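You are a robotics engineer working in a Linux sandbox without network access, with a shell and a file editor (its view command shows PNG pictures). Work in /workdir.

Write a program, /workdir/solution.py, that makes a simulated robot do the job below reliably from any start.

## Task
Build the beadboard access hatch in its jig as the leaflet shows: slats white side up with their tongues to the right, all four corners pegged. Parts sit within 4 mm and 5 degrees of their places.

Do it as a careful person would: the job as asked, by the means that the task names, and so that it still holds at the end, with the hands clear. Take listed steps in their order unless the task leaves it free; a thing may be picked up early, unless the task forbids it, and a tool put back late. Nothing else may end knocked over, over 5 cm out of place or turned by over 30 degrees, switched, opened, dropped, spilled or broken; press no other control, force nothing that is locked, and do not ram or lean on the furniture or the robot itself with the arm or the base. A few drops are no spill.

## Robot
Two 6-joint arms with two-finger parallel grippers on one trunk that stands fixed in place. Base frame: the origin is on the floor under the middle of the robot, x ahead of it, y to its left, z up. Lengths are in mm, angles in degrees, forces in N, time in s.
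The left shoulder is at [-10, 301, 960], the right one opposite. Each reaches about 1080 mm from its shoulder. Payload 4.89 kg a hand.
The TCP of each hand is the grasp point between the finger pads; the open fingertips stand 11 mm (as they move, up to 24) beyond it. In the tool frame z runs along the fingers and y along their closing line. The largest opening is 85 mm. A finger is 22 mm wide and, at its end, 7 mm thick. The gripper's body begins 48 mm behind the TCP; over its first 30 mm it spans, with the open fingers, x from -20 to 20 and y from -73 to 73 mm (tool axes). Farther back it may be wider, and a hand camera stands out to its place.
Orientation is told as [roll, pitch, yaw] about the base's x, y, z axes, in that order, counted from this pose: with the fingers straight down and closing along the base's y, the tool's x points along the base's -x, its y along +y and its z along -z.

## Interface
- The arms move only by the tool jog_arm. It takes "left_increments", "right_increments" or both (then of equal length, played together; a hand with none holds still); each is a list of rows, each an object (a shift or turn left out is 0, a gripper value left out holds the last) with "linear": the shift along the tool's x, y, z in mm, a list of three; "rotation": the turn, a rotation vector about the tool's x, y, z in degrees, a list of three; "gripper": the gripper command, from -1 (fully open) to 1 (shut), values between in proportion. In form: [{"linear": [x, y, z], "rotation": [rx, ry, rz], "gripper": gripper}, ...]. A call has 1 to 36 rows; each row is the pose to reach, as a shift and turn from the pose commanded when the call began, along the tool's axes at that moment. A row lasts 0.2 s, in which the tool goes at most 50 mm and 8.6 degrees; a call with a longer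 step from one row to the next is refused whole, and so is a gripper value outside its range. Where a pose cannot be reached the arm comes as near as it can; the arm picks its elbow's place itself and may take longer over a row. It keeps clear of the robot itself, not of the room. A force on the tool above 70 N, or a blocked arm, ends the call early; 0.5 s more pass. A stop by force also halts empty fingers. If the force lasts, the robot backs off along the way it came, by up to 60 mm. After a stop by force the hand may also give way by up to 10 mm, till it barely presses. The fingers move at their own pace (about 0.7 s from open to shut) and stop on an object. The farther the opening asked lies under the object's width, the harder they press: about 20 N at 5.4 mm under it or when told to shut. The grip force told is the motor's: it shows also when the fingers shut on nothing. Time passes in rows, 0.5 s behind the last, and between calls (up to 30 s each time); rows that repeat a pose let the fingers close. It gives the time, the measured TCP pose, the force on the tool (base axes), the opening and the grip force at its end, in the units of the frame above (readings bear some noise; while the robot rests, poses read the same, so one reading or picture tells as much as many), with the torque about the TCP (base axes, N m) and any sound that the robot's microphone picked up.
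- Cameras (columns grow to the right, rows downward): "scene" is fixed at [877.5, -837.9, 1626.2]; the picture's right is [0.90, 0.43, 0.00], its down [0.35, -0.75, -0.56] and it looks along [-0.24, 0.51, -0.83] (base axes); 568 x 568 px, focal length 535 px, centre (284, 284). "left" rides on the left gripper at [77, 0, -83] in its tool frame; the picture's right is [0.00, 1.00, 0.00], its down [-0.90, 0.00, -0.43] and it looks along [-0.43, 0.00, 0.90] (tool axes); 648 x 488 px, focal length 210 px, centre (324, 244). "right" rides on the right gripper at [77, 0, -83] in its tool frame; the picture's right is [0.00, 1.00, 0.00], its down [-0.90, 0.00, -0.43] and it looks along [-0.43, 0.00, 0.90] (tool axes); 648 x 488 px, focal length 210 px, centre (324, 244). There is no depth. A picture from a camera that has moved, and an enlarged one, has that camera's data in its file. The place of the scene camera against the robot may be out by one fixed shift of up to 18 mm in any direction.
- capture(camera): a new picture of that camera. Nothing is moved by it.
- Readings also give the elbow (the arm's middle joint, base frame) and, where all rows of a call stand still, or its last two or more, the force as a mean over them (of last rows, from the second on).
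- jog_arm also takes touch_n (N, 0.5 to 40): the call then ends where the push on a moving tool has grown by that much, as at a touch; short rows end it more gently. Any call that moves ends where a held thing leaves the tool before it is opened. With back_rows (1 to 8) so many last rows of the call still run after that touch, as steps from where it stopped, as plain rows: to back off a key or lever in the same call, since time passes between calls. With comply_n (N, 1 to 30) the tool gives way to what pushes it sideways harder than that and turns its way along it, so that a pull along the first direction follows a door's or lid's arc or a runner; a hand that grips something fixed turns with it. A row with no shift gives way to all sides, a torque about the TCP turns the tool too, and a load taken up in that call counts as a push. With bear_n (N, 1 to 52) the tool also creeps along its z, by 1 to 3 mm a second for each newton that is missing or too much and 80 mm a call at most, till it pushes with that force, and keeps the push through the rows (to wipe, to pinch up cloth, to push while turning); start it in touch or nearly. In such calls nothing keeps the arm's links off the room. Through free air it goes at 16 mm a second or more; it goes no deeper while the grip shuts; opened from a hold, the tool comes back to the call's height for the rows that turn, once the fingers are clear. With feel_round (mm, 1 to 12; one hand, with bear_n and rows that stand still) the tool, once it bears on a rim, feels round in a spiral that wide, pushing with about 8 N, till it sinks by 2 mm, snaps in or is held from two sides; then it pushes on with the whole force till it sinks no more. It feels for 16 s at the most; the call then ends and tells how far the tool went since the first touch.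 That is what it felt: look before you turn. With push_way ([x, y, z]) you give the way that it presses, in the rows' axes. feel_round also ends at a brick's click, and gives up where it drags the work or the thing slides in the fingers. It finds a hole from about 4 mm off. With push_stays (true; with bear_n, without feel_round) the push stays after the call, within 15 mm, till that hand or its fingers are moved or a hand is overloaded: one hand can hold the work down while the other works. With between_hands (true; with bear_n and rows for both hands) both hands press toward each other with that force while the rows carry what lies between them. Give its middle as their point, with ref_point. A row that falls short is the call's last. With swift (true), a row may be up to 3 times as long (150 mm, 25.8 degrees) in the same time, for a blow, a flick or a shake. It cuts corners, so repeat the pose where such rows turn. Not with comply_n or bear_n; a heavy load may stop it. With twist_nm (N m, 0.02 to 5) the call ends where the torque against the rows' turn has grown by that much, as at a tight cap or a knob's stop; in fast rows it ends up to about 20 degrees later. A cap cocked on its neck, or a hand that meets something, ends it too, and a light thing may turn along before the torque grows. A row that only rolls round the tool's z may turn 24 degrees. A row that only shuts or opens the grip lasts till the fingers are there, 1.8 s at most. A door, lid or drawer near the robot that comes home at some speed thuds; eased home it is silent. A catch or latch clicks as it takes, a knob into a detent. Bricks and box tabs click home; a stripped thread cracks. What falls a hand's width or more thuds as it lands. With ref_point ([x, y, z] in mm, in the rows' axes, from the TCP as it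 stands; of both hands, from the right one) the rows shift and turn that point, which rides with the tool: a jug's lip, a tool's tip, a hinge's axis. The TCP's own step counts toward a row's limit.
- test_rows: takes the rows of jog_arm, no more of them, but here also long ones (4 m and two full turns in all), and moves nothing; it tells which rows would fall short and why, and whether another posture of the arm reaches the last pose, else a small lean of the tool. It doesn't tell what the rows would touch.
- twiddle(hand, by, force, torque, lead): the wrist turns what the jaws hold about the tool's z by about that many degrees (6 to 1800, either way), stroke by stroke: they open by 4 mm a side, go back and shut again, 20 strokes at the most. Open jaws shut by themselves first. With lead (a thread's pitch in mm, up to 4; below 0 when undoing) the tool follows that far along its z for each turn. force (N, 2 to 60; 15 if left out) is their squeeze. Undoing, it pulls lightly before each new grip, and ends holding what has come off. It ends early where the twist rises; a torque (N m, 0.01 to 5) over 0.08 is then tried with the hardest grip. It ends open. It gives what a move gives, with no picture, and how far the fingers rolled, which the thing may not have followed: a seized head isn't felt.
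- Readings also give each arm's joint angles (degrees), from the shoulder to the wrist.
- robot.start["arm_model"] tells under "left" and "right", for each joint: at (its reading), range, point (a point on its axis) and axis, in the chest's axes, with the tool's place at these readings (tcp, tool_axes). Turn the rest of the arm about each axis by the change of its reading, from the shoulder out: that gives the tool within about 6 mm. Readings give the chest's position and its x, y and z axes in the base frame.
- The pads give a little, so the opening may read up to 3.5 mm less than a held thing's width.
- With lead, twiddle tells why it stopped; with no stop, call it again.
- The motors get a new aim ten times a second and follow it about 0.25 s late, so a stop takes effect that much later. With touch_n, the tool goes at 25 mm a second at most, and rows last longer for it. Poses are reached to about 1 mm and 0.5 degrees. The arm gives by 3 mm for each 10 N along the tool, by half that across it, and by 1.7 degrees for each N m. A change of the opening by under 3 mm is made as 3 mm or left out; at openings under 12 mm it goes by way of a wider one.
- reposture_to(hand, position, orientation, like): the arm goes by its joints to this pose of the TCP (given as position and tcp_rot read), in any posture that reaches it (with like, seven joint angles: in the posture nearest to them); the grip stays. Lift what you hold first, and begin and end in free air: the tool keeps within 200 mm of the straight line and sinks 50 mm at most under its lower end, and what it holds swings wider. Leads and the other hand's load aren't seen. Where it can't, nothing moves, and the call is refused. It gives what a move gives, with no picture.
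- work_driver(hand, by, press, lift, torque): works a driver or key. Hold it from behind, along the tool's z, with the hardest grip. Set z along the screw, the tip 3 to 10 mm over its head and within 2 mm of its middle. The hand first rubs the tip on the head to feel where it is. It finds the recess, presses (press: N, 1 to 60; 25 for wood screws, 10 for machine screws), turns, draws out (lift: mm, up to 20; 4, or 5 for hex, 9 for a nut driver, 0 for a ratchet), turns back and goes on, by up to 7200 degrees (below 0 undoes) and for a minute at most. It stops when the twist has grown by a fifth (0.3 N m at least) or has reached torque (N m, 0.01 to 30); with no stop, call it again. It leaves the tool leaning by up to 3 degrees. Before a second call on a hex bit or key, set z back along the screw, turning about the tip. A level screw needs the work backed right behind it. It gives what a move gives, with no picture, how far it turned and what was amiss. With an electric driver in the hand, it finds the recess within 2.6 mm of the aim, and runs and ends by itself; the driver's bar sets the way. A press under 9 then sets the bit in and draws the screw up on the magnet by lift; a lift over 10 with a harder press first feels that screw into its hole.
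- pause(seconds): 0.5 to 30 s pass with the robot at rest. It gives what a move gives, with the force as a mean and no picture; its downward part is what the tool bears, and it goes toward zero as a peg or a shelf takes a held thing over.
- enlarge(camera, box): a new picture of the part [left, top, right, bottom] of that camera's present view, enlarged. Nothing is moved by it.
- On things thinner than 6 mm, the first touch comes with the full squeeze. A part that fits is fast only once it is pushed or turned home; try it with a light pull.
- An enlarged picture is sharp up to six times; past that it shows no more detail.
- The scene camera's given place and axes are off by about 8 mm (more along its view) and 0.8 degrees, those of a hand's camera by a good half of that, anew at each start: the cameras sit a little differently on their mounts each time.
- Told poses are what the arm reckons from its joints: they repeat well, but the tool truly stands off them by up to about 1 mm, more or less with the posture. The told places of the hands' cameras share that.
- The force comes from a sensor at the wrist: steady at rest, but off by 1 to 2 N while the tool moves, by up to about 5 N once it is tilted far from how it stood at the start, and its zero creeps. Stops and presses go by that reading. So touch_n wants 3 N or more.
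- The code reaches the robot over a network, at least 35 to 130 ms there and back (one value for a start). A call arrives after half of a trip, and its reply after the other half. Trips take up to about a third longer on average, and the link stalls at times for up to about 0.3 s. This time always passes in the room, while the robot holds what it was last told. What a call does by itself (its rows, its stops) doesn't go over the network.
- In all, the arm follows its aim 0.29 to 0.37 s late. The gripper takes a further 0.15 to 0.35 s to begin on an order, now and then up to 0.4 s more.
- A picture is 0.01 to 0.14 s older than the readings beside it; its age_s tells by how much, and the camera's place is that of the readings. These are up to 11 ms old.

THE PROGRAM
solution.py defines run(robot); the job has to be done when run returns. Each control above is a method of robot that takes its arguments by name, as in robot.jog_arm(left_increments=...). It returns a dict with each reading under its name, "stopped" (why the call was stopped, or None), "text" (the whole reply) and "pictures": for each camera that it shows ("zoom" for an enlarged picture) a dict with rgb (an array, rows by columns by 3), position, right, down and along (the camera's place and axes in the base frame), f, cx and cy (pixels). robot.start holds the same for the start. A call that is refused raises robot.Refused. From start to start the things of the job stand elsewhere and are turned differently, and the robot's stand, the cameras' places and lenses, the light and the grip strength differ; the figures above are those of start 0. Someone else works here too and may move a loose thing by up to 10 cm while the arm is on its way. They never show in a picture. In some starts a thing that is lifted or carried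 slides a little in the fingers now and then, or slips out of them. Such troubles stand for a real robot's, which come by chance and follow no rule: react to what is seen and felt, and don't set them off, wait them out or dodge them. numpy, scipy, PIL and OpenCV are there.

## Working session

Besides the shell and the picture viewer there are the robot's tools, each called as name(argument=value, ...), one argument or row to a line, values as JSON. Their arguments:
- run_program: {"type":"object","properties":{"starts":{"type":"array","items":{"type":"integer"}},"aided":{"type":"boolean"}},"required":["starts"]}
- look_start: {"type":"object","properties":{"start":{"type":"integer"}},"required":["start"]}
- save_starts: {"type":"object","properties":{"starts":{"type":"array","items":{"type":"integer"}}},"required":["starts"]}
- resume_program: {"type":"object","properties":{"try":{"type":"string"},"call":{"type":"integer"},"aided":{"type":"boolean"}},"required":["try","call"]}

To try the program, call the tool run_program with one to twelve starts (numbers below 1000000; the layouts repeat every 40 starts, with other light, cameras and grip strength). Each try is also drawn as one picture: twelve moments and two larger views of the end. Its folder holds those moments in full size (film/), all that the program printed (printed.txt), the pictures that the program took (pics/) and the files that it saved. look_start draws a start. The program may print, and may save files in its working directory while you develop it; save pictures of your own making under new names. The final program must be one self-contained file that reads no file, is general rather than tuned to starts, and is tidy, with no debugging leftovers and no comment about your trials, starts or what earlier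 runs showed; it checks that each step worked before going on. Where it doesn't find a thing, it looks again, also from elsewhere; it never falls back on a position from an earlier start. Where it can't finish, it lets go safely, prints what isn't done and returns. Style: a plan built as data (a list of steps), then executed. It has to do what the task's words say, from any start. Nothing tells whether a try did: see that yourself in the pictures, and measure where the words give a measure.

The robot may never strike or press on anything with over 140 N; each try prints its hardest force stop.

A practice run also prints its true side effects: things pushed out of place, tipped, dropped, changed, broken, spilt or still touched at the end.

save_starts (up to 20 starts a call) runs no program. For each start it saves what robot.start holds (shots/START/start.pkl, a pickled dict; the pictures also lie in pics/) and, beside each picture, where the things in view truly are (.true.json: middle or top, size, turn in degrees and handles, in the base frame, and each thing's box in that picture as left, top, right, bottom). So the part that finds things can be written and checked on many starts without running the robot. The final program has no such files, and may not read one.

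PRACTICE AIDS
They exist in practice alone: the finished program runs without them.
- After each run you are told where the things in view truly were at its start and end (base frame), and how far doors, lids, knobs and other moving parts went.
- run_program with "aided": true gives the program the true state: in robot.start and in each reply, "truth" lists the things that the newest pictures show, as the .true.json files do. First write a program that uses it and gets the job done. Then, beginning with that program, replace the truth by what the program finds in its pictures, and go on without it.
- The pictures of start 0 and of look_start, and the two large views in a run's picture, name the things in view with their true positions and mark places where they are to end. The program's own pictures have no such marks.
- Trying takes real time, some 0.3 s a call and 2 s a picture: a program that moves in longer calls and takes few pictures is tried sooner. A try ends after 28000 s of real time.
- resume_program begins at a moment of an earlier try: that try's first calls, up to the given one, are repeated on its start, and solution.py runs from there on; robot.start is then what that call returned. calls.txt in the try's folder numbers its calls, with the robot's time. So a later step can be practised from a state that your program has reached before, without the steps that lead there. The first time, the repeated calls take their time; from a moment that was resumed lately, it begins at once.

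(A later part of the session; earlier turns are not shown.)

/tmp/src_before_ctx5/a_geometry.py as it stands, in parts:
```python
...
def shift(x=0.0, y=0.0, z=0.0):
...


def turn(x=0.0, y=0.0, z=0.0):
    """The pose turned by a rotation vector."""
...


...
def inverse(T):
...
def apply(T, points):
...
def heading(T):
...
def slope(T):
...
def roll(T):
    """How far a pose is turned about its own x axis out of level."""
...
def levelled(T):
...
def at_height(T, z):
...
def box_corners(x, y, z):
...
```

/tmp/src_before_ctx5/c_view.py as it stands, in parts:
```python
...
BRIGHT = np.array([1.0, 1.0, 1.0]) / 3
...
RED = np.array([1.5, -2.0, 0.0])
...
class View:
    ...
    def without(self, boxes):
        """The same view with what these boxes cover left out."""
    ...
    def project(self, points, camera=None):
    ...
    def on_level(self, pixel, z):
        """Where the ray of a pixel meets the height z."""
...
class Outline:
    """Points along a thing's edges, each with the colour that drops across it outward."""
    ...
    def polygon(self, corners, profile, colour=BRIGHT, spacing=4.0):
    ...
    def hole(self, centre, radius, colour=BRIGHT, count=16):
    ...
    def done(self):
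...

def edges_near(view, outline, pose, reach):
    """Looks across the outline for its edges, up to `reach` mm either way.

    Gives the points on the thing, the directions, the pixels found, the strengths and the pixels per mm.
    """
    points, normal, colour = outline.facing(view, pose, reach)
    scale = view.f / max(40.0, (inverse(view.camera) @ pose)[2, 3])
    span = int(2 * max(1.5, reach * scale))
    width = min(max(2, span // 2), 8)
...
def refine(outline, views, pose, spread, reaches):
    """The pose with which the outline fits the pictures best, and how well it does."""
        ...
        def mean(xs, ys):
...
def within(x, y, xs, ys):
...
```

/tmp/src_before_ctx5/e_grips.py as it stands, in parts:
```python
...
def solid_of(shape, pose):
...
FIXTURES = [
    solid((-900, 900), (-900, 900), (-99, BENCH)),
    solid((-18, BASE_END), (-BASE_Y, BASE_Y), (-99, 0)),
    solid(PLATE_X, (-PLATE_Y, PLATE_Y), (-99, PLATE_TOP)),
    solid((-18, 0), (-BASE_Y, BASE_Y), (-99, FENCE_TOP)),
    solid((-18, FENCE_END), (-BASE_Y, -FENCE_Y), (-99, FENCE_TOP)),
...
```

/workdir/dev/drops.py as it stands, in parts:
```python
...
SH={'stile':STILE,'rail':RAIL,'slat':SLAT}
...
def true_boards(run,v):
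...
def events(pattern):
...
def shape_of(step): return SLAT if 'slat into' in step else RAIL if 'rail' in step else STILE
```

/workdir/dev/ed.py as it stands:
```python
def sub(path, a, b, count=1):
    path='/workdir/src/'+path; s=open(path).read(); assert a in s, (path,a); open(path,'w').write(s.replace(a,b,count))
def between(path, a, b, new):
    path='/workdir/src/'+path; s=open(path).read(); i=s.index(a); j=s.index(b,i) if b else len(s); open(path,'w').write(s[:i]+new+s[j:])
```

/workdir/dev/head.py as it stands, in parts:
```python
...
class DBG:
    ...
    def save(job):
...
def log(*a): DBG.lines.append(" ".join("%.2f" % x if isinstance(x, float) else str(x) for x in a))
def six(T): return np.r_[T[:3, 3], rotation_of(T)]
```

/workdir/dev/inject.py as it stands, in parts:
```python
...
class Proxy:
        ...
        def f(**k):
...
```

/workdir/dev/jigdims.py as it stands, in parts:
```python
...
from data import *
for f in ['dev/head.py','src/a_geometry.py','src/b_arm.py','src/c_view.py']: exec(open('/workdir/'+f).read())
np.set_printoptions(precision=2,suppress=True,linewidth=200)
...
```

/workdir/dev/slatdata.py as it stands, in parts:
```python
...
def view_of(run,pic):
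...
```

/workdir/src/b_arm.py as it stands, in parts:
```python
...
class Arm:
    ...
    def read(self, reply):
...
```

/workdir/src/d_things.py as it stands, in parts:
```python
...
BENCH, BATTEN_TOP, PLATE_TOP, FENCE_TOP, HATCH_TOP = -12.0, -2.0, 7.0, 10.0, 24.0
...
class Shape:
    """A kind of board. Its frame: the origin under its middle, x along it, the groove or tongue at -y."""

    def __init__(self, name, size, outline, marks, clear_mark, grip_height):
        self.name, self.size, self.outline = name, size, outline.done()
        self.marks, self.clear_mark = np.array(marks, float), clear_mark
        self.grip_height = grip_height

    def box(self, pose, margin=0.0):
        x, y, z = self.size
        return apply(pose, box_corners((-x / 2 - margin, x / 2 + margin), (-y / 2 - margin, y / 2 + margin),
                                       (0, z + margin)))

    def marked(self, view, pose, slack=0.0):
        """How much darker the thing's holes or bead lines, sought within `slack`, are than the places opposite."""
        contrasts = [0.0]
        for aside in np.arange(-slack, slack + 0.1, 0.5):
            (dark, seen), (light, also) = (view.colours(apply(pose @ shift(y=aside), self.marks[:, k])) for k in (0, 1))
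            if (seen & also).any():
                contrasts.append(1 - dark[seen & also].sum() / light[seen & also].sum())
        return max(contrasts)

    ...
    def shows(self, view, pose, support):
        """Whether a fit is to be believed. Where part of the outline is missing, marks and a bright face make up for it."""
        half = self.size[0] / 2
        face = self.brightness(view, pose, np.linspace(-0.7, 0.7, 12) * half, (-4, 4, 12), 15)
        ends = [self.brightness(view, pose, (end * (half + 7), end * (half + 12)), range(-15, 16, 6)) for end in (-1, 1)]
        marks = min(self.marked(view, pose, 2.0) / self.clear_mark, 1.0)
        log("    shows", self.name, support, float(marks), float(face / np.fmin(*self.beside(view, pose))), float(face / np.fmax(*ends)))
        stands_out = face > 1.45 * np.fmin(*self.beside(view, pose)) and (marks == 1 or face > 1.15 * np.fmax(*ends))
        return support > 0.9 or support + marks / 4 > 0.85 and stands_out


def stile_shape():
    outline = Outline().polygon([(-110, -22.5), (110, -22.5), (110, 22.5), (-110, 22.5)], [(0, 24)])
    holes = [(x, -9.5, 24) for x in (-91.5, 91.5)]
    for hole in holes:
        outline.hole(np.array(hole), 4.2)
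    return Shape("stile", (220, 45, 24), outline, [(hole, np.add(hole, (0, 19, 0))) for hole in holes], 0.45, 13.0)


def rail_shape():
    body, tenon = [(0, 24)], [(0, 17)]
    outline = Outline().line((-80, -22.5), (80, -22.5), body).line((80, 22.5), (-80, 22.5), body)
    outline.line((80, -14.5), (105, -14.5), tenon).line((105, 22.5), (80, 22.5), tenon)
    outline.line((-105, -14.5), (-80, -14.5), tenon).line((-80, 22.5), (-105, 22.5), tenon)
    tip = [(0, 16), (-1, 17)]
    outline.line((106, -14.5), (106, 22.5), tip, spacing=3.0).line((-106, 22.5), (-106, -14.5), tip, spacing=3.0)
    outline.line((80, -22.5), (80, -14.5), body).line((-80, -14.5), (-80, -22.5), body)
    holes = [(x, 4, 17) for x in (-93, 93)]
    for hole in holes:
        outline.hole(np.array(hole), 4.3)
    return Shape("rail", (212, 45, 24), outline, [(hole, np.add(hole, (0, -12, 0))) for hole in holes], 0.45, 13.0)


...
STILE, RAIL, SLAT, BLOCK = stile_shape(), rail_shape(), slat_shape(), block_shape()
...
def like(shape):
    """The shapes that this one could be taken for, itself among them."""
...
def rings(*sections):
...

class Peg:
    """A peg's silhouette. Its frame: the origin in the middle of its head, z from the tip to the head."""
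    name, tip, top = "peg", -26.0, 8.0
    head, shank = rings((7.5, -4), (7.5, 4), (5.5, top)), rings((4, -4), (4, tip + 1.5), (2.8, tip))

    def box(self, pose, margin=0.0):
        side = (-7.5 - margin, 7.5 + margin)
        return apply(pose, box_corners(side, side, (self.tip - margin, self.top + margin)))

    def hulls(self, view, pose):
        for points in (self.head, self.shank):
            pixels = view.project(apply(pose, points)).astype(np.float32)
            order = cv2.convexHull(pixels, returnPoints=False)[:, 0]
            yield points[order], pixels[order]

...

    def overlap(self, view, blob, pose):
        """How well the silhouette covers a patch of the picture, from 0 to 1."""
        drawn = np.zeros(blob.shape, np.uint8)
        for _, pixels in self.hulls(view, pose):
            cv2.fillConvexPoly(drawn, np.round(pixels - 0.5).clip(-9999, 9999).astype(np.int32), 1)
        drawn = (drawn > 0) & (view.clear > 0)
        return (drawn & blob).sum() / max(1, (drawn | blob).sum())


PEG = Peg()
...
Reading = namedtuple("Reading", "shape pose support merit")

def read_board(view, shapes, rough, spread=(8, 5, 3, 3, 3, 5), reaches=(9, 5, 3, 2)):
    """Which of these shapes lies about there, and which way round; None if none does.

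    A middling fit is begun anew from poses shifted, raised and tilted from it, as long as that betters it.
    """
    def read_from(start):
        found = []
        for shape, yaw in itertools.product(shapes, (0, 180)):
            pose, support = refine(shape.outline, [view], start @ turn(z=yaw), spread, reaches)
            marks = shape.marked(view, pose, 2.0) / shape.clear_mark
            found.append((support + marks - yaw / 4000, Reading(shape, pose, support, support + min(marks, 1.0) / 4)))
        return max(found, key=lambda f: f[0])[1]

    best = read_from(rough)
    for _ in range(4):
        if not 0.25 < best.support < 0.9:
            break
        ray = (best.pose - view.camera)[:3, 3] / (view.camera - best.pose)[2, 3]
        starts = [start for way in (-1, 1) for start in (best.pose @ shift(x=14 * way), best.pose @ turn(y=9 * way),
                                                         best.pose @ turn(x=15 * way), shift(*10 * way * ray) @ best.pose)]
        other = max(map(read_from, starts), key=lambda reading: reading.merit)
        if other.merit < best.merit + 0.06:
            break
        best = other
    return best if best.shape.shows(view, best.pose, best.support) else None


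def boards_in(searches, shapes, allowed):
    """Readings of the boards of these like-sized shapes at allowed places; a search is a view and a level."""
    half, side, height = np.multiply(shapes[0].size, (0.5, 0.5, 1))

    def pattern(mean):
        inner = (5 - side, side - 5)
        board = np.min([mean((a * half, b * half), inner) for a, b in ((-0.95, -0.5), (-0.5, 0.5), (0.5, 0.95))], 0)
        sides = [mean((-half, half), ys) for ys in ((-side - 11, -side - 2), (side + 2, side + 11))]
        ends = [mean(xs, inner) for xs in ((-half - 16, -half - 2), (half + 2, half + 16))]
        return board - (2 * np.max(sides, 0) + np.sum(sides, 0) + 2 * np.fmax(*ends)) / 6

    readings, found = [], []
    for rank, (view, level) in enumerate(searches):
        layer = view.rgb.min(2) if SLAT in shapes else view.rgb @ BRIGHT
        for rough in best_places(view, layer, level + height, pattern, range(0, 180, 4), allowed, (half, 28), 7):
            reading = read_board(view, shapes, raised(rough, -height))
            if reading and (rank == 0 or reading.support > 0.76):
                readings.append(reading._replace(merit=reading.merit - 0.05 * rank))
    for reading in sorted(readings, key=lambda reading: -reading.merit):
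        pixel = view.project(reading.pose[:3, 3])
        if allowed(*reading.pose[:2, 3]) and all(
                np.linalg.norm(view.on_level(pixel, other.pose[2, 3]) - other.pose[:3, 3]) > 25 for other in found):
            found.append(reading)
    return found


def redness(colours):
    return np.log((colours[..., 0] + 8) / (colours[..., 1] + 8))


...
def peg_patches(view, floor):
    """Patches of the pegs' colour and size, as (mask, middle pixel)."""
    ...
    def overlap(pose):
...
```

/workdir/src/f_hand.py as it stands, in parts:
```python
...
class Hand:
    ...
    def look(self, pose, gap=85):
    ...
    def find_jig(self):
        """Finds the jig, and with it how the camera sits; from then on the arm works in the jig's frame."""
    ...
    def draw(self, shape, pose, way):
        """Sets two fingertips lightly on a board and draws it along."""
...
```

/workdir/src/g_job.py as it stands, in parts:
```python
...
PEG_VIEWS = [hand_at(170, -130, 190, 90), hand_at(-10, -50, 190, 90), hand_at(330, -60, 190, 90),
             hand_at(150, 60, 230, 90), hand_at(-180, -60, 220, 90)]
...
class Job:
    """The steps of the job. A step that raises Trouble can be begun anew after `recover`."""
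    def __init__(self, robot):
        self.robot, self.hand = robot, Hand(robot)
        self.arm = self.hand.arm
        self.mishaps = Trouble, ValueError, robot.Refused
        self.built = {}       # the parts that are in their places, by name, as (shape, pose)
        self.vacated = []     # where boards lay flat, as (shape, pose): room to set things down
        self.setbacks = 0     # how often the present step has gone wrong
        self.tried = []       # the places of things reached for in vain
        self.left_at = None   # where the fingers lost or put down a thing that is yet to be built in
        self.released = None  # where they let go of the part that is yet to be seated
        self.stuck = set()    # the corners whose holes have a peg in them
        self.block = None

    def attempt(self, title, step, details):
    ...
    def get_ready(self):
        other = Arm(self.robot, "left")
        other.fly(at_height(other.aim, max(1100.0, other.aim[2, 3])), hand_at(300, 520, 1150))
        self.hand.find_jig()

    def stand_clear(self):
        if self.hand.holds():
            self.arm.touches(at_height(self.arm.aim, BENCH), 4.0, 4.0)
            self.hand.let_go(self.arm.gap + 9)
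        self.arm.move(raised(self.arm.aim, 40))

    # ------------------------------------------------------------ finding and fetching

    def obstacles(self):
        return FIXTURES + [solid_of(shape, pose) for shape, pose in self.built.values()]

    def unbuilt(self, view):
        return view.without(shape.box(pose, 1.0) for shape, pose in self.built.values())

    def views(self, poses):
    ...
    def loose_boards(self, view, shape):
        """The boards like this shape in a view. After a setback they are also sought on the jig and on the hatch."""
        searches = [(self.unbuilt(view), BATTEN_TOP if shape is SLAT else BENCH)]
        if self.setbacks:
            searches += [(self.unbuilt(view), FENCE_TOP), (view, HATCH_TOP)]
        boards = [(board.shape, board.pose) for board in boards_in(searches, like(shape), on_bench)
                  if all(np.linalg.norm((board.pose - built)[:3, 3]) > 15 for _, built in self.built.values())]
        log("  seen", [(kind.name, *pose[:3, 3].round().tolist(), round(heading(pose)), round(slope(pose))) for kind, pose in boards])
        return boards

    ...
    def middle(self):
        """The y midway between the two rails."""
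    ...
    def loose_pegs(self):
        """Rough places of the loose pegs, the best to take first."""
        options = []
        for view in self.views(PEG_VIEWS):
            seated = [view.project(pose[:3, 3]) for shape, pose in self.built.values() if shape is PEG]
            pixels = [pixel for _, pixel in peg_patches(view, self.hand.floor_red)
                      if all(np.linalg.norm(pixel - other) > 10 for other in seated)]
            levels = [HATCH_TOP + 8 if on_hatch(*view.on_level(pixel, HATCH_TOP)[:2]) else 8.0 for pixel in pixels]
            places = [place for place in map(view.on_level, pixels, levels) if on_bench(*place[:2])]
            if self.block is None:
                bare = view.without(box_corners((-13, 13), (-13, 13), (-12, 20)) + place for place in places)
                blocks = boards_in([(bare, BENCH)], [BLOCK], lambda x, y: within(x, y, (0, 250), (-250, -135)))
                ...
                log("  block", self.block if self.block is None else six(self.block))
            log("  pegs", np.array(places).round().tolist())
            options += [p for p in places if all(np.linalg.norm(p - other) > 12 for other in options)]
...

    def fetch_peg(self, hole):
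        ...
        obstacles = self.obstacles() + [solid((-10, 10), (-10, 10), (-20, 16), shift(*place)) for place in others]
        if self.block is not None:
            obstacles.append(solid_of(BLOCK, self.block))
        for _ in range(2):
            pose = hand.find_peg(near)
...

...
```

```bash
cd /workdir; grep -h '^  block' runs/01[457]_start*/log.txt | sort | uniq | awk '{printf "%s ", substr($0,9,18) substr($0,length($0)-7)}'; echo; for s in 18 23; do grep -v 'shows\|\[pic' runs/018_start$s/log.txt | cut -c1-150 | grep -B22 'does not go down' | grep -v 'in hand' | head -14; echo; done; grep -v 'shows\|\[pic' runs/018_start23/log.txt | cut -c1-220 | sed -n '/far rail/,/first slat/p' | head -8; grep -v 'shows\|\[pic' runs/018_start20/log.txt | cut -c1-220 | sed -n '/second slat/,/third slat/p' | sed -n '/INJ/,$p' | head -8
```

```text
[ 124.11 -173.67    -0.06] [ 124.15 -174.22   179.99] [ 124.26 -173.73    -0.16] [ 124.33 -174.08  -179.91] [ 124.43 -174.77  -179.99] [ 124.61 -174.54    -0.28] [ 124.99 -173.94    -0.07] [ 125.01 -174.43   179.57] [ 125.09 -174.24     0.1 ] [ 125.1  -175.07    -0.05] [ 125.15 -174.59   179.98] [ 125.18 -173.9    179.59] [ 125.21 -174.22   179.38] [ 125.23 -174.11    -0.07] [ 125.32 -174.12   179.87] [ 125.35 -174.28  -179.88] [ 125.67 -174.71    -0.18] [ 125.72 -173.82   179.91] [ 125.93 -174.01   179.91] [ 125.94 -174.62   179.76] [ 125.95 -173.91  -179.88] [ 126.05 -173.87   180.  ] [ 126.06 -174.29  -179.95] [ 126.26 -173.72   179.64] [ 126.35 -173.87    -0.44] [ 147.24 -174.23     0.39] 
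  hover slat [-1.18  0.25  1.01  2.12 -1.69  0.11] z 2.5 slope 4.8 1.00 1.25 3.40 (0, -15, 9) [263.6  -55.85   1.49   2.54   0.77 135.1 ]
  grip 47.60 31.10 [ 0.3  -0.25  0.13] [-0.    0.08 -0.86 -0.01 -0.29 -0.1 ]
  lowered [-0.19  0.01  4.82] 0.01 [0.5  0.21 0.  ] [-0.05  0.08  0.02]
  caught [-0.25  1.25  6.82] pitch 6.04
  lowered [0.44 0.08 2.35] -0.19 [0.64 0.35 0.3 ] [-0.11  0.06  0.02]
  caught [0.38 0.07 2.8 ] pitch 0.26
  lowered [-0.18 -0.05  2.28] -0.10 [ 0.99 -0.14  1.3 ] [-0.02  0.11  0.03]
  caught [-0.37 -0.07  2.55] pitch -0.55
  lowered [0.35 0.33 2.97] -0.12 [ 1.13 -0.    0.4 ] [-0.08  0.13  0.02]
  caught [0.44 0.25 2.76] pitch 0.07
  lowered [0.02 0.53 2.76] -0.07 [0.14 0.14 0.4 ] [-0.06  0.03  0.03]
  caught [0.01 0.51 2.86] pitch -0.09
  lowered [-0.55  0.23  2.76] -0.13 [0.78 0.07 0.6 ] [-0.08  0.06  0.02]
  caught [-0.54  0.27  2.65] pitch 0.12

  hover slat [-1.1   0.21  1.64  2.89 -1.64  0.15] z 3.0 slope 4.8 1.00 1.25 3.21 (0, -15, 9) [260.67 -70.45   1.35   1.65   0.87 126.5 ]
  grip 47.70 38.50 [-0.8 -0.2  0.9] [-0.   -0.14  0.42  0.11 -0.08  0.16]
  lowered [0.01 0.19 5.79] -0.16 [-1.7  -0.56  3.6 ] [-0.22 -0.09 -0.02]
  caught [0.45 2.33 6.98] pitch 5.95
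  lowered [ 0.24 -0.15  3.1 ] 0.21 [-0.85 -0.14  2.1 ] [ 0.05 -0.12  0.03]
  caught [ 0.33 -0.86  3.29] pitch -0.06
  lowered [0.27 0.24 3.31] 0.04 [-0.35  0.07  1.9 ] [ 0.01 -0.08  0.04]
  caught [0.34 0.   3.25] pitch -0.19
  lowered [0.35 0.14 3.25] -0.03 [-0.71 -0.14  1.7 ] [ 0.01 -0.13  0.05]
  caught [0.2  0.17 2.91] pitch -0.57
  lowered [-0.06 -0.1   3.04] -0.00 [-0.21  0.07  1.5 ] [ 0.04 -0.08  0.04]
  caught [ 0.08 -0.18  2.92] pitch -0.02
  lowered [ 0.65 -0.18  2.92] -0.01 [-0.5  -0.21  1.6 ] [ 0.06 -0.08  0.04]
  caught [ 0.69 -0.11  2.76] pitch 0.10

== slide the far rail into the left stile
  seen [('stile', -198.0, -79.0, -11.0, 178, 2), ('rail', -217.0, 72.0, -13.0, -179, 0), ('rail', 129.0, -179.0, -12.0, -4, 10)]
  hover None [ 0.  0. -0. -0.  0.  0.] z -12.0 slope 10.1 3.90 (0, 0, 9) [ 128.77 -178.84  -11.97    0.28   10.13   -3.79]
  TROUBLE the rail is not where it was seen [ 134.25 -179.83   73.58] 57.10
  seen [('stile', -199.0, -79.0, -11.0, 177, 2), ('rail', -217.0, 73.0, -13.0, -179, 0), ('stile', -3.0, 8.0, 32.0, 90, 5), ('rail', 104.0, -84.0, 13.0, -180, 3)]
  hover rail [-19.83   4.97 -11.65   2.85  -2.71  -0.  ] z 1.8 slope 1.5 0.78 1.03 3.37 (0, 0, 9) [ 104.36  -83.71   13.18    2.01    3.75 -179.85]
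  TROUBLE the rail is not where it was seen [103.49 -84.53  98.38] 57.10
  seen [('stile', -199.0, -79.0, -11.0, 178, 2), ('rail', -217.0, 72.0, -12.0, -179, 0), ('stile', 4.0, 6.0, 22.0, 90, 4), ('rail', 105.0, -84.0, 13.0, -180, 3)]
  INJECTED drop at [337.69 -78.55  42.4   -0.01   1.11 179.97]
  TROUBLE injected drop [294.45 -72.39  95.32] 35.40
  seen [('slat', 321.0, -82.0, 19.0, 180, 16), ('slat', 449.0, 75.0, -1.0, -180, 0), ('slat', 450.0, -2.0, -1.0, 180, 0), ('slat', 136.0, 81.0, 24.0, -180, 1)]
  hover None [-0.  0.  0. -0. -0.  0.] z 24.5 slope 1.3 3.90 (0, 0, 9) [ 135.94   80.94   24.45    0.21   -1.98 -179.89]
  TROUBLE the slat is not where it was seen [135.39  80.7   99.42] 59.20
  seen [('slat', 449.0, -2.0, -1.0, -179, 0), ('slat', 321.0, -82.0, 18.0, 180, 15), ('slat', 449.0, 75.0, -1.0, -180, 0), ('slat', 85.0, 81.0, 24.0, -179, 2)]
  hover None [ 0.  0. -0. -0. -0.  0.] z 23.5 slope 1.7 2.82 (0, 0, 9) [  84.94   80.93   23.54   -1.03   -2.38 -178.84]
  TROUBLE the slat is not where it was seen [84.83 80.31 97.82] 59.20
```

```bash
cd /workdir/dev; cat > t_drop.py <<'E'
from drops import *
import sys, multiprocessing as mp
BLOCKPOSE=shift(125,-174,-12)
def job_for(v,setbacks=1):
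    j=Job.__new__(Job); j.built={k:(SH.get(n,PEG),p) for k,(n,p) in enumerate(v.built)}; j.setbacks=setbacks; j.block=BLOCKPOSE; return j
def work(cases):
  out=[]
  for run,pic,step,l,drop in cases:
    v=view_of(run,pic); shape=shape_of(step); t=time.time()
    T=[b for b in true_boards(run,v) if b[0] in like(shape)]
    R=job_for(v).loose_boards(v,shape)
    R=[(r[0],r[1]) for r in R]
    def same(r,b):
        c=apply(r[1],(0,0,r[0].size[2]/2)); return r[0].name.split()[0]==b[0].name and np.linalg.norm(c-b[1])<12 and abs((heading(r[1])-b[2]+90)%180-90)<6
    cand=[b for b in T if b[0] is shape]
    target=min(cand,key=lambda b:np.linalg.norm((b[1]-v.left_at[:3,3])[:2])) if cand and v.left_at is not None else None
    ok=target is not None and any(same(r,target) for r in R)
    false=[(r[0].name,*r[1][:3,3].round().tolist(),round(heading(r[1])),round(slope(r[1]))) for r in R if not any(same(r,b) for b in T)]
    out.append((ok,len(false),time.time()-t,'' if ok and not false else '%s %d %s %s false %s'%(run,pic,'ok' if ok else 'MISS',target and (target[0].name,target[1].round().tolist(),round(target[2]),target[3]),false)))
  return out
if __name__=='__main__':
    E=[e for e in events(sys.argv[1]) if e[4] and e[3].startswith('  seen')]
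    runs=sorted({e[0] for e in E})
    with mp.Pool(2) as p: R=sum(p.map(work,[[e for e in E if e[0]==r] for r in runs],1),[])
    for r in R:
        if r[3]: print(r[3])
    print(len(R),'found',sum(r[0] for r in R),'false',sum(r[1] for r in R),'time %.1f'%np.mean([r[2] for r in R]))
E
OMP_NUM_THREADS=1 OPENBLAS_NUM_THREADS=1 python3 t_drop.py 018 | cut -c1-220
```

```text
018_start18 18 MISS ('rail', [2.0, -42.0, 36.0], 177, 0) false []
018_start18 27 MISS ('rail', [156.0, -1.0, 19.0], 172, 0) false [('rail', 140.0, -2.0, 21.0, -7, 2), ('stile', 5.0, -8.0, 21.0, 90, 4), ('rail', 105.0, -85.0, 12.0, -180, 3)]
018_start18 84 MISS ('stile', [197.0, -12.0, 36.0], 75, 0) false [('stile', 248.0, 0.0, -10.0, -105, 5), ('rail', 129.0, -185.0, -9.0, -3, 17)]
018_start19 8 MISS ('stile', [-82.0, -172.0, 11.0], 3, 90) false []
018_start19 54 ok ('rail', [158.0, -86.0, 15.0], 0, 9) false [('rail', -154.0, 107.0, -2.0, 16, 6), ('stile', 451.0, -74.0, -6.0, 0, 15)]
018_start19 71 ok ('slat', [357.0, -157.0, -1.0], 177, 5) false [('slat', 401.0, 31.0, -1.0, 87, 12)]
018_start20 42 ok ('slat', [321.0, -83.0, 23.0], 180, 15) false [('slat', 136.0, 81.0, 24.0, -180, 1)]
018_start20 57 ok ('slat', [293.0, -15.0, 5.0], 164, 0) false [('slat', 136.0, 83.0, 23.0, 180, 3)]
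018_start20 67 ok ('slat', [418.0, -39.0, 3.0], 2, 0) false [('slat', 137.0, 82.0, 23.0, -179, 2)]
018_start22 16 ok ('rail', [147.0, -87.0, 19.0], 180, 5) false [('stile', 32.0, 0.0, 13.0, 90, 5), ('stile', 412.0, -164.0, -21.0, -5, 15), ('stile', 450.0, -74.0, -6.0, 0, 14)]
018_start22 74 MISS ('stile', [-28.0, -58.0, 28.0], 45, 18) false []
018_start23 20 ok ('rail', [157.0, -87.0, 13.0], 179, 0) false [('stile', -167.0, -80.0, -9.0, 178, 1), ('stile', 36.0, -2.0, 22.0, 90, 4)]
018_start24 16 ok ('rail', [95.0, -76.0, 29.0], 180, 8) false [('stile', 470.0, -79.0, -7.0, -180, 2)]
018_start24 24 MISS ('rail', [-71.0, -2.0, 24.0], 89, 89) false []
018_start26 21 MISS ('rail', [-24.0, -49.0, 32.0], 0, 9) false []
018_start26 76 MISS ('stile', [-108.0, -71.0, 12.0], 26, 6) false [('stile', -94.0, -67.0, 15.0, -154, 6)]
018_start28 18 ok ('rail', [118.0, -81.0, 28.0], 176, 13) false [('stile', 406.0, -170.0, -10.0, 0, 27)]
018_start28 27 ok ('rail', [154.0, 87.0, 12.0], 179, 0) false [('stile', 447.0, 72.0, -4.0, -180, 9)]
018_start28 35 ok ('slat', [289.0, -140.0, 1.0], 14, 22) false [('slat', 442.0, 63.0, 10.0, -178, 5)]
56 found 48 false 21 time 5.9
```

```bash
cd /workdir/dev; cat > /tmp/a.py <<'E'
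import sys; sys.path.insert(0,'/workdir/dev')
from t_drop import *
ims=[]
import builtins
G=read_board.__globals__
for run,pic,shape in (('018_start18',18,RAIL),('018_start18',27,RAIL),('018_start22',74,STILE),('018_start26',21,RAIL),('018_start26',76,STILE),('018_start20',76,STILE)):
    v=view_of(run,pic)
    b=min([b for b in true_boards(run,v) if b[0] is shape],key=lambda b:np.linalg.norm((b[1]-v.left_at[:3,3])[:2]))
    F=[refine(shape.outline,[v],shift(*b[1])@turn(z=b[2]+yaw)@turn(y=s*b[3])@shift(z=-12),(2,2,1,2,2,1),(5,3,2)) for yaw in (0,180) for s in (-1,1)]
    p,s=max(F,key=lambda f:f[1]+shape.marked(v,f[0],2)); print(run,pic,'truth fit',six(p),'%.2f %.2f'%(s,shape.marked(v,p,2)))
    roughs=[]; rb=G['read_board']
    def spy(view,shapes,rough,*a):
        r=rb(view,shapes,rough,*a); roughs.append((rough,r,DBG.lines[-1])); return r
    G['read_board']=spy; job_for(v).loose_boards(v,shape); G['read_board']=rb
    items=[(shape.outline,p,(0,255,0))]
    for r,res,line in roughs:
        d=apply(inverse(p),v.on_level(v.project(apply(r,(0,0,24))),apply(p,(0,0,24))[2]))
        if abs(d[0])<60 and abs(d[1])<25: print('     rough z',r[2,3],d[:2],round((heading(inverse(p)@r)+90)%180-90),'->',res and six(res.pose),line[10:]); items.append((shape.outline,r,(255,0,0)))
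    ims.append(draw(v,items[:1],1,False)[:340,50:600])
save(ims,2)
E
python3 /tmp/a.py
```

```text
018_start18 18 truth fit [  1.52 -41.77  24.05  -0.48  -0.18 177.02] 0.68 0.78
     rough z -12.0 [-15.01   3.45] -5 -> None rail 0.20 0.93 2.07 1.37
     rough z 10.0 [-5.29  2.47] -1 -> None rail 0.45 1.00 2.00 1.96
     rough z 24.0 [56.3  20.93] 19 -> None stile 0.08 0.08 1.21 0.95
018_start18 27 truth fit [156.09  -0.62   6.93  -0.06   0.    -7.74] 0.73 0.61
     rough z -12.0 [-4.2  -2.32] 0 -> None rail 0.51 1.00 2.82 1.48
     rough z 10.0 [ 0.85 -2.34] 0 -> [139.95  -2.17  20.9    1.18   1.76  -7.24] rail 0.85 1.00 3.24 1.50
     rough z 24.0 [ 8.44 -2.38] 0 -> [138.28  -2.79  22.97   0.4    2.37  -7.14] rail 0.87 1.00 3.20 1.50
018_start22 74 truth fit [ -25.1   -55.79   16.97   21.75    9.27 -132.8 ] 0.37 0.72
     rough z -12.0 [5.71 0.11] 10 -> None stile 0.16 0.04 2.01 1.75
     rough z 10.0 [10.53  1.03] 10 -> None stile 0.39 0.22 2.07 1.80
     rough z 24.0 [-12.04   1.92] 2 -> [ -27.92  -63.05   29.57   11.98    8.86 -131.51] stile 0.63 1.00 1.93 0.98
018_start26 21 truth fit [ -20.72  -48.15   20.59   13.44    0.17 -179.06] 0.68 0.75
     rough z -12.0 [-12.42   1.3 ] 0 -> None rail 0.37 0.94 1.96 0.91
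     rough z 10.0 [-10.72   1.29] 0 -> [-19.68 -49.52  25.81 -16.8   -1.31 179.18] rail 0.72 1.00 2.25 1.90
     rough z 24.0 [-12.42   1.3 ] 0 -> [-18.69 -50.86  30.76 -19.92  -2.97 178.24] rail 0.70 1.00 2.21 1.96
018_start26 76 truth fit [-107.1   -69.14    0.23    8.83    1.96 -153.67] 0.81 0.77
     rough z -12.0 [-6.16  1.44] 2 -> None stile 0.43 1.00 2.12 1.81
     rough z 10.0 [-6.16  1.44] 2 -> [ -94.47  -67.42   14.82    8.13    3.11 -153.58] stile 0.77 0.93 2.48 1.88
     rough z 24.0 [ 7.01 -1.88] 2 -> [-106.49  -73.57   13.72    6.83    2.31 -153.4 ] stile 0.70 0.85 2.41 1.67
018_start20 76 truth fit [  78.28  -31.36   24.      0.04    0.16 -127.31] 0.98 0.78
     rough z 24.0 [0.48 1.11] -1 -> [  78.23  -31.34   23.84   -0.09    0.14 -127.28] stile 0.98 1.00 1.91 1.24
```

View /tmp/m.png

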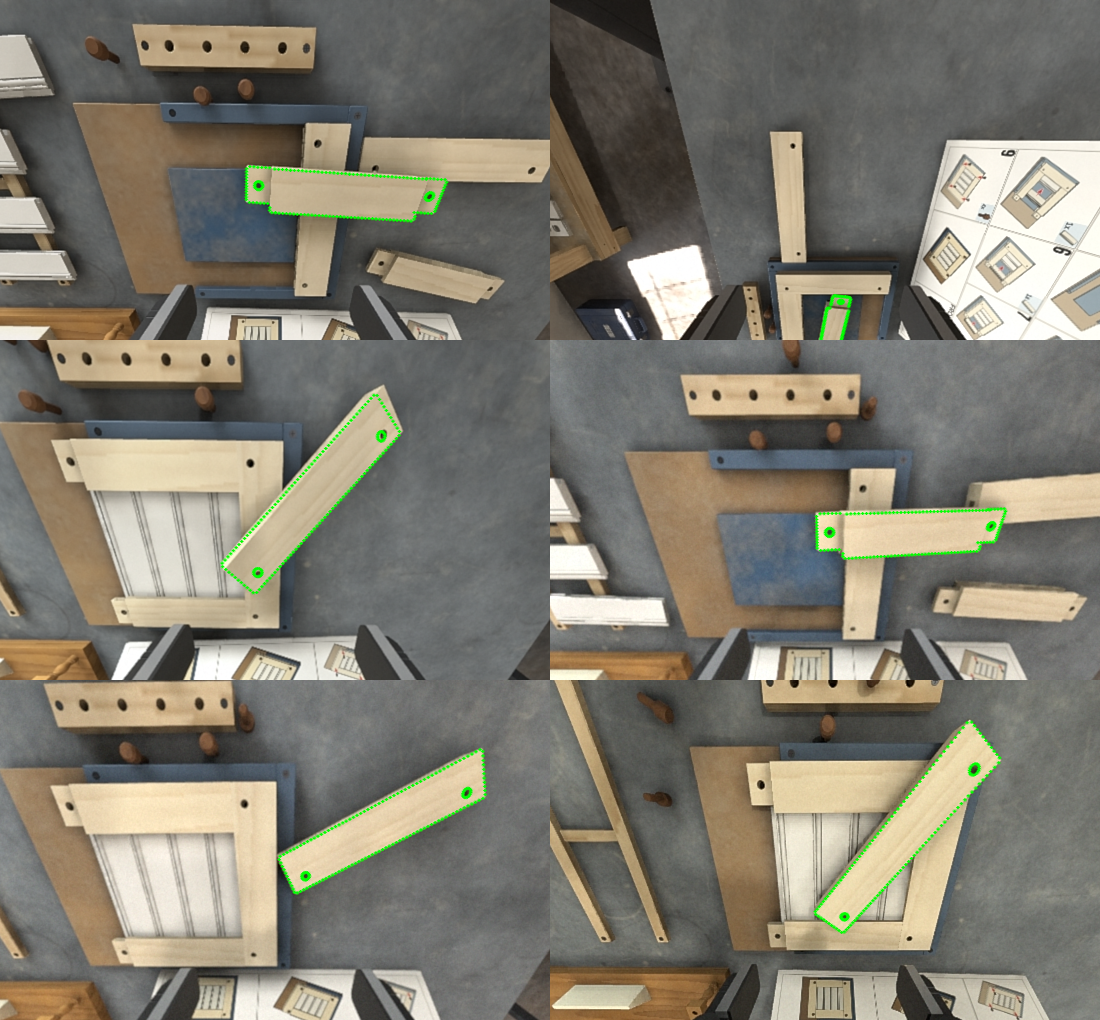

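```bash
cd /workdir/dev; cat > /tmp/a.py <<'E'
import sys; sys.path.insert(0,'/workdir/dev')
from t_drop import *
def stile_sil():
    o=Outline().polygon([(-110, -22.5), (110, -22.5), (110, 22.5), (-110, 22.5)], [(0, 24),(0,0)])
    for x in (-91.5,91.5): o.hole(np.array((x,-9.5,24)),4.2)
    return o.done()
def rail_sil():
    body, tenon = [(0, 24),(0,0)], [(0, 17),(0,7)]
    outline = Outline().line((-80, -22.5), (80, -22.5), body).line((80, 22.5), (-80, 22.5), body)
    outline.line((80, -14.5), (105, -14.5), tenon).line((105, 22.5), (80, 22.5), tenon)
    outline.line((-105, -14.5), (-80, -14.5), tenon).line((-80, 22.5), (-105, 22.5), tenon)
    tip = [(0, 16), (-1, 17),(0,8)]
    outline.line((106, -14.5), (106, 22.5), tip, spacing=3.0).line((-106, 22.5), (-106, -14.5), tip, spacing=3.0)
    for x in (-93,93): outline.hole(np.array((x,4,17)),4.3)
    return outline.done()
SIL={STILE:stile_sil(),RAIL:rail_sil()}
rows=[]
for run,pic,step,l,drop in events('018'):
    if not l.startswith('  seen') or shape_of(step) is SLAT: continue
    v=view_of(run,pic)
    if not drop and pic%3: continue
    for b in true_boards(run,v):
        shape=b[0]
        if shape is SLAT or b[3]>45 or v.read(v.clear,v.project(b[1][None])[None])[0,0]<1: continue
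        res=[]
        for o in (shape.outline,SIL[shape]):
            F=[refine(o,[v],shift(*b[1])@turn(z=b[2]+yaw)@turn(*np.array([np.sin(a),np.cos(a),0])*b[3])@shift(z=-12),(2,2,2,3,3,1),(5,3,2)) for yaw in (0,180) for a in (np.radians(np.arange(0,360,60)) if b[3]>3 else [0])]
            p,s=max(F,key=lambda f:f[1]+shape.marked(v,f[0],2)); res+=[s,np.linalg.norm(apply(p,(0,0,12))-b[1])]
        rows.append((*res,drop,b[3]))
        if max(res[0],res[2])<0.8 or abs(res[0]-res[2])>0.33: print(run,pic,shape.name,b[1].round(),b[3],np.array(res))
R=np.array(rows); print(len(R),'mean',R.mean(0),'p10',np.percentile(R,10,axis=0), 'max of both p10',np.percentile(np.maximum(R[:,0],R[:,2]),10))
E
python3 /tmp/a.py | tail -40
```

```text
018_start18 18 stile [-131.  -76.    0.] 0 [0.8  0.44 0.74 0.46]
018_start20 16 stile [-184.  -77.    0.] 0 [0.75 1.12 0.71 0.92]
018_start20 99 stile [ 78. -31.  36.] 0 [0.78 0.75 0.5  0.6 ]
018_start20 102 stile [ 78. -31.  36.] 0 [1.   0.28 0.62 0.55]
018_start22 74 stile [-28. -58.  28.] 18 [0.61 1.7  0.95 1.7 ]
018_start22 75 stile [-28. -58.  28.] 18 [0.76 1.85 0.43 1.8 ]
018_start22 81 stile [-28. -58.  28.] 18 [0.6  1.86 0.94 1.87]
018_start22 84 stile [-28. -58.  28.] 18 [0.61 1.41 0.95 1.38]
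018_start22 87 stile [-28. -58.  28.] 18 [0.72 0.86 0.48 2.56]
018_start22 93 stile [-28. -58.  28.] 18 [0.72 0.7  0.46 2.64]
018_start22 102 stile [-28. -58.  28.] 18 [0.52 2.   0.9  2.05]
018_start22 108 stile [-28. -58.  28.] 18 [0.52 1.68 0.91 1.73]
018_start22 111 stile [-28. -58.  28.] 18 [0.7  1.71 0.43 1.65]
018_start26 21 stile [-212.  -85.    0.] 0 [0.73 2.26 0.75 2.4 ]
165 mean [0.93 1.03 0.9  1.05 0.44 1.81] p10 [0.77 0.54 0.72 0.55 0.   0.  ] max of both p10 0.9033681765389082
```

```bash
cd /workdir/dev; cat > /tmp/e.py <<'E'
from ed import *
# ---- silhouettes
sub('c_view.py','''def edges_near(view, outline, pose, reach):''','''class Silhouette:
    """The outer edge of a thing made of convex bodies, each given by its corners; it serves as an Outline."""

    def __init__(self, bodies, colour, count):
        self.bodies, self.colour, self.count = bodies, colour, count

    def hulls(self, view, pose):
        for points in self.bodies:
            pixels = view.project(apply(pose, points)).astype(np.float32)
            order = cv2.convexHull(pixels, returnPoints=False)[:, 0]
            yield points[order], pixels[order]

    def facing(self, view, pose, reach):
        hulls, places, normals = list(self.hulls(view, pose)), [], []
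        for points, pixels in hulls:
            sides = np.roll(pixels, -1, 0) - pixels
            lengths = np.linalg.norm(sides, axis=1) + 1e-6
            way = np.r_[0, np.cumsum(lengths)]
            at = np.linspace(0, way[-1], self.count, endpoint=False)
            k = np.searchsorted(way, at, "right") - 1
            part = ((at - way[k]) / lengths[k])[:, None]
            margin = 0.7 * way[-1] / self.count if len(points) > 8 else -0.3
            free = [all(cv2.pointPolygonTest(other, pixel, True) < -margin for _, other in hulls if other is not pixels)
                    for pixel in (pixels[k] + part * sides[k]).tolist()]
            places.append((points[k] + part * (np.roll(points, -1, 0) - points)[k])[free])
            normals.append((sides[k, ::-1] * [1, -1] / lengths[k, None])[free])
        places = np.vstack(places)
        return places, np.vstack(normals), np.tile(self.colour, (len(places), 1))


def edges_near(view, outline, pose, reach):''')
sub('c_view.py','''    def __init__(self, bodies, colour, count):
        self.bodies, self.colour, self.count = bodies, colour, count
''','''    def __init__(self, bodies, colour, count, margin=0.0):
        self.bodies, self.colour = bodies, colour
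        self.count, self.margin = count, margin  # points on each body; their least distance from another, as a share
''')
sub('c_view.py','''            margin = 0.7 * way[-1] / self.count if len(points) > 8 else -0.3
            free = [all(cv2.pointPolygonTest(other, pixel, True) < -margin for _, other in hulls if other is not pixels)
                    for pixel in (pixels[k] + part * sides[k]).tolist()]
''','''            others = [other for _, other in hulls if other is not pixels]
            free = [all(cv2.pointPolygonTest(other, pixel, True) < 0.01 - self.margin * way[-1] for other in others)
                    for pixel in (pixels[k] + part * sides[k]).tolist()]
''')
between('d_things.py','class Peg:','    def box(self, pose, margin=0.0):\n        side','''class Peg(Silhouette):
    """A peg. Its frame: the origin in the middle of its head, z from the tip to the head."""
    name, tip, top = "peg", -26.0, 8.0
    head, shank = rings((7.5, -4), (7.5, 4), (5.5, top)), rings((4, -4), (4, tip + 1.5), (2.8, tip))

    def __init__(self):
        super().__init__((self.head, self.shank), RED, 36, 0.02)

''')
between('d_things.py','    def hulls(self, view, pose):','    def overlap(','')
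sub('d_things.py','''    def __init__(self, name, size, outline, marks, clear_mark, grip_height):
        self.name, self.size, self.outline = name, size, outline.done()
''','''    def __init__(self, name, size, outline, marks, clear_mark, grip_height, bodies=()):
        self.name, self.size, self.outline = name, size, outline.done()
        self.silhouette = Silhouette(bodies, BRIGHT, 110) if bodies else None  # for when its sides are bright, too
''')
sub('d_things.py','''    return Shape("stile", (220, 45, 24), outline, [(hole, np.add(hole, (0, 19, 0))) for hole in holes], 0.45, 13.0)
''','''    bodies = [box_corners((-110, 110), (-22.5, 22.5), (0, 24))]
    return Shape("stile", (220, 45, 24), outline, [(hole, np.add(hole, (0, 19, 0))) for hole in holes], 0.45, 13.0, bodies)
''')
sub('d_things.py','''    return Shape("rail", (212, 45, 24), outline, [(hole, np.add(hole, (0, -12, 0))) for hole in holes], 0.45, 13.0)
''','''    bodies = [box_corners((-80, 80), (-22.5, 22.5), (0, 24)), box_corners((-106, 106), (-14.5, 22.4), (7, 17))]
    return Shape("rail", (212, 45, 24), outline, [(hole, np.add(hole, (0, -12, 0))) for hole in holes], 0.45, 13.0, bodies)
''')
sub('d_things.py','''    def marked(self, view, pose, slack=0.0):''','''    def middle(self, pose):
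        return apply(pose, (0, 0, self.size[2] / 2))

    def rolled(self, pose, angle):
        """The pose turned about the board's long axis."""
        return pose @ shift(z=self.size[2] / 2) @ turn(x=angle) @ shift(z=-self.size[2] / 2)

    def marked(self, view, pose, slack=0.0):''')
sub('d_things.py','''        return support > 0.9 or support + marks / 4 > 0.85 and stands_out''','''        return support + marks / 10 > 0.9 or support + marks / 4 > 0.85 and stands_out''')
between('d_things.py','def read_board(','def boards_in(','''def read_board(view, shapes, rough, spread=(8, 5, 3, 3, 3, 5), reaches=(9, 5, 3, 2)):
    """Which of these shapes lies about there, and which way round; None if none does.

    A middling fit is begun anew from poses shifted, raised and tilted from it, as long as that betters it.
    """
    def read_from(start):
        found = []
        for shape, yaw in itertools.product(shapes, (0, 180)):
            for outline in filter(None, (shape.outline, shape.silhouette))  :
                if outline is shape.outline and slope(start) > 45:
                    continue
                pose, support = refine(outline, [view], start @ turn(z=yaw), spread, reaches)
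                marks = shape.marked(view, pose, 2.0) / shape.clear_mark
                found.append((support + marks - yaw / 4000, Reading(shape, pose, support, support + min(marks, 1.0) / 4)))
                if support > 0.85:
                    break
        return max(found, key=lambda f: f[0])[1]

    best = read_from(rough)
    for _ in range(4):
        shape, pose, support, merit = best
        if not 0.15 < support < 0.9:
            break
        ray = (pose - view.camera)[:3, 3] / (view.camera - pose)[2, 3]
        starts = [start for way in (-1, 1) for start in (pose @ shift(x=14 * way), pose @ turn(y=9 * way),
                                                         shape.rolled(pose, 15 * way), shift(*10 * way * ray) @ pose)]
        if shape.silhouette:
            starts += [shape.rolled(shift(*-10 * ray) @ pose, angle) for angle in (-90, 90)]
        other = max(map(read_from, starts), key=lambda reading: reading.merit)
        if other.merit < merit + 0.04:
            break
        best = other
    return best if best.shape.shows(view, best.pose, best.support) else None


''')
sub('d_things.py','shape.silhouette))  :','shape.silhouette)):')
sub('d_things.py','''            if reading and (rank == 0 or reading.support > 0.76):
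''','''            if reading:
''')
sub('d_things.py','''def redness(colours):''','''def taken_for(view, reading, shape, pose):
    """Whether a reading is but that of a known thing: its face covers no more of the picture than this does."""
    half = np.divide(reading.shape.size, 2)
    face = box_corners(np.linspace(-0.9, 0.9, 10) * half[0], np.linspace(-0.7, 0.7, 4) * half[1], reading.shape.size[2:])
    hull = cv2.convexHull(view.project(shape.box(pose, 1.0)).astype(np.float32))
    return np.mean([cv2.pointPolygonTest(hull, pixel, False) > 0
                    for pixel in view.project(apply(reading.pose, face)).tolist()]) > 0.7


def redness(colours):''')
sub('g_job.py','''        boards = [(board.shape, board.pose) for board in boards_in(searches, like(shape), on_bench)
                  if all(np.linalg.norm((board.pose - built)[:3, 3]) > 15 for _, built in self.built.values())]
''','''        boards = [(board.shape, board.pose) for board in boards_in(searches, like(shape), on_bench)
                  if not any(taken_for(view, board, *known) for known in self.known())]
''')
sub('g_job.py','''    def obstacles(self):
        return FIXTURES + [solid_of(shape, pose) for shape, pose in self.built.values()]

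    def unbuilt(self, view):
        return view.without(shape.box(pose, 1.0) for shape, pose in self.built.values())
''','''    def known(self):
        """What is built, and the block for the pegs, as (shape, pose)."""
        return [*self.built.values(), *self.blocks]

    def obstacles(self):
        return FIXTURES + [solid_of(shape, pose) for shape, pose in self.known()]

    def unbuilt(self, view):
        return view.without(shape.box(pose, 1.0) for shape, pose in self.known())
''')
sub('g_job.py','''        self.block = None
''','''        self.blocks = []      # the block in which pegs may stand, if there is one, as (shape, pose)
''')
sub('g_job.py','''        self.hand.find_jig()
''','''        self.hand.find_jig()
        view = self.hand.look(PEG_VIEWS[0])
        pegs = [view.on_level(pixel, 8.0) for _, pixel in peg_patches(view, self.hand.floor_red)]
        bare = view.without(box_corners((-13, 13), (-13, 13), (-12, 20)) + peg for peg in pegs)
        blocks = boards_in([(bare, BENCH)], [BLOCK], lambda x, y: within(x, y, (0, 250), (-250, -135)))
        self.blocks = [(BLOCK, at_height(levelled(block.pose), BENCH)) for block in blocks[:1]]
        log("  block", [six(pose) for _, pose in self.blocks])
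''')
between('g_job.py','''            if self.block is None:
                bare''','''            log("  pegs"''','')
sub('g_job.py','''        if self.block is not None:
            obstacles.append(solid_of(BLOCK, self.block))
''','')
E
PYTHONPATH=. python3 /tmp/e.py; sed -i 's/j.block=BLOCKPOSE/j.blocks=[(BLOCK,BLOCKPOSE)]/' t_drop.py; OMP_NUM_THREADS=1 OPENBLAS_NUM_THREADS=1 timeout 560 python3 t_drop.py 018 | cut -c1-220
```

```text
multiprocessing.pool.RemoteTraceback: 
"""
Traceback (most recent call last):
  File "/workdir/dev/t_drop.py", line 11, in work
    R=job_for(v).loose_boards(v,shape)
  File "/workdir/src/g_job.py", line 123, in loose_boards
    boards = [(board.shape, board.pose) for board in boards_in(searches, like(shape), on_bench)
                                                     ~~~~~~~~~^^^^^^^^^^^^^^^^^^^^^^^^^^^^^^^^^
  File "/workdir/src/d_things.py", line 231, in boards_in
    reading = read_board(view, shapes, raised(rough, -height))
  File "/workdir/src/d_things.py", line 209, in read_board
    other = max(map(read_from, starts), key=lambda reading: reading.merit)
  File "/workdir/src/d_things.py", line 197, in read_from
    return max(found, key=lambda f: f[0])[1]
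           ~~~^^^^^^^^^^^^^^^^^^^^^^^^^^^
ValueError: max() iterable argument is empty
"""

The above exception was the direct cause of the following exception:

Traceback (most recent call last):
  File "/workdir/dev/t_drop.py", line 24, in <module>
    with mp.Pool(2) as p: R=sum(p.map(work,[[e for e in E if e[0]==r] for r in runs],1),[])
                                ~~~~~^^^^^^^^^^^^^^^^^^^^^^^^^^^^^^^^^^^^^^^^^^^^^^^^^^
ValueError: max() iterable argument is empty
```

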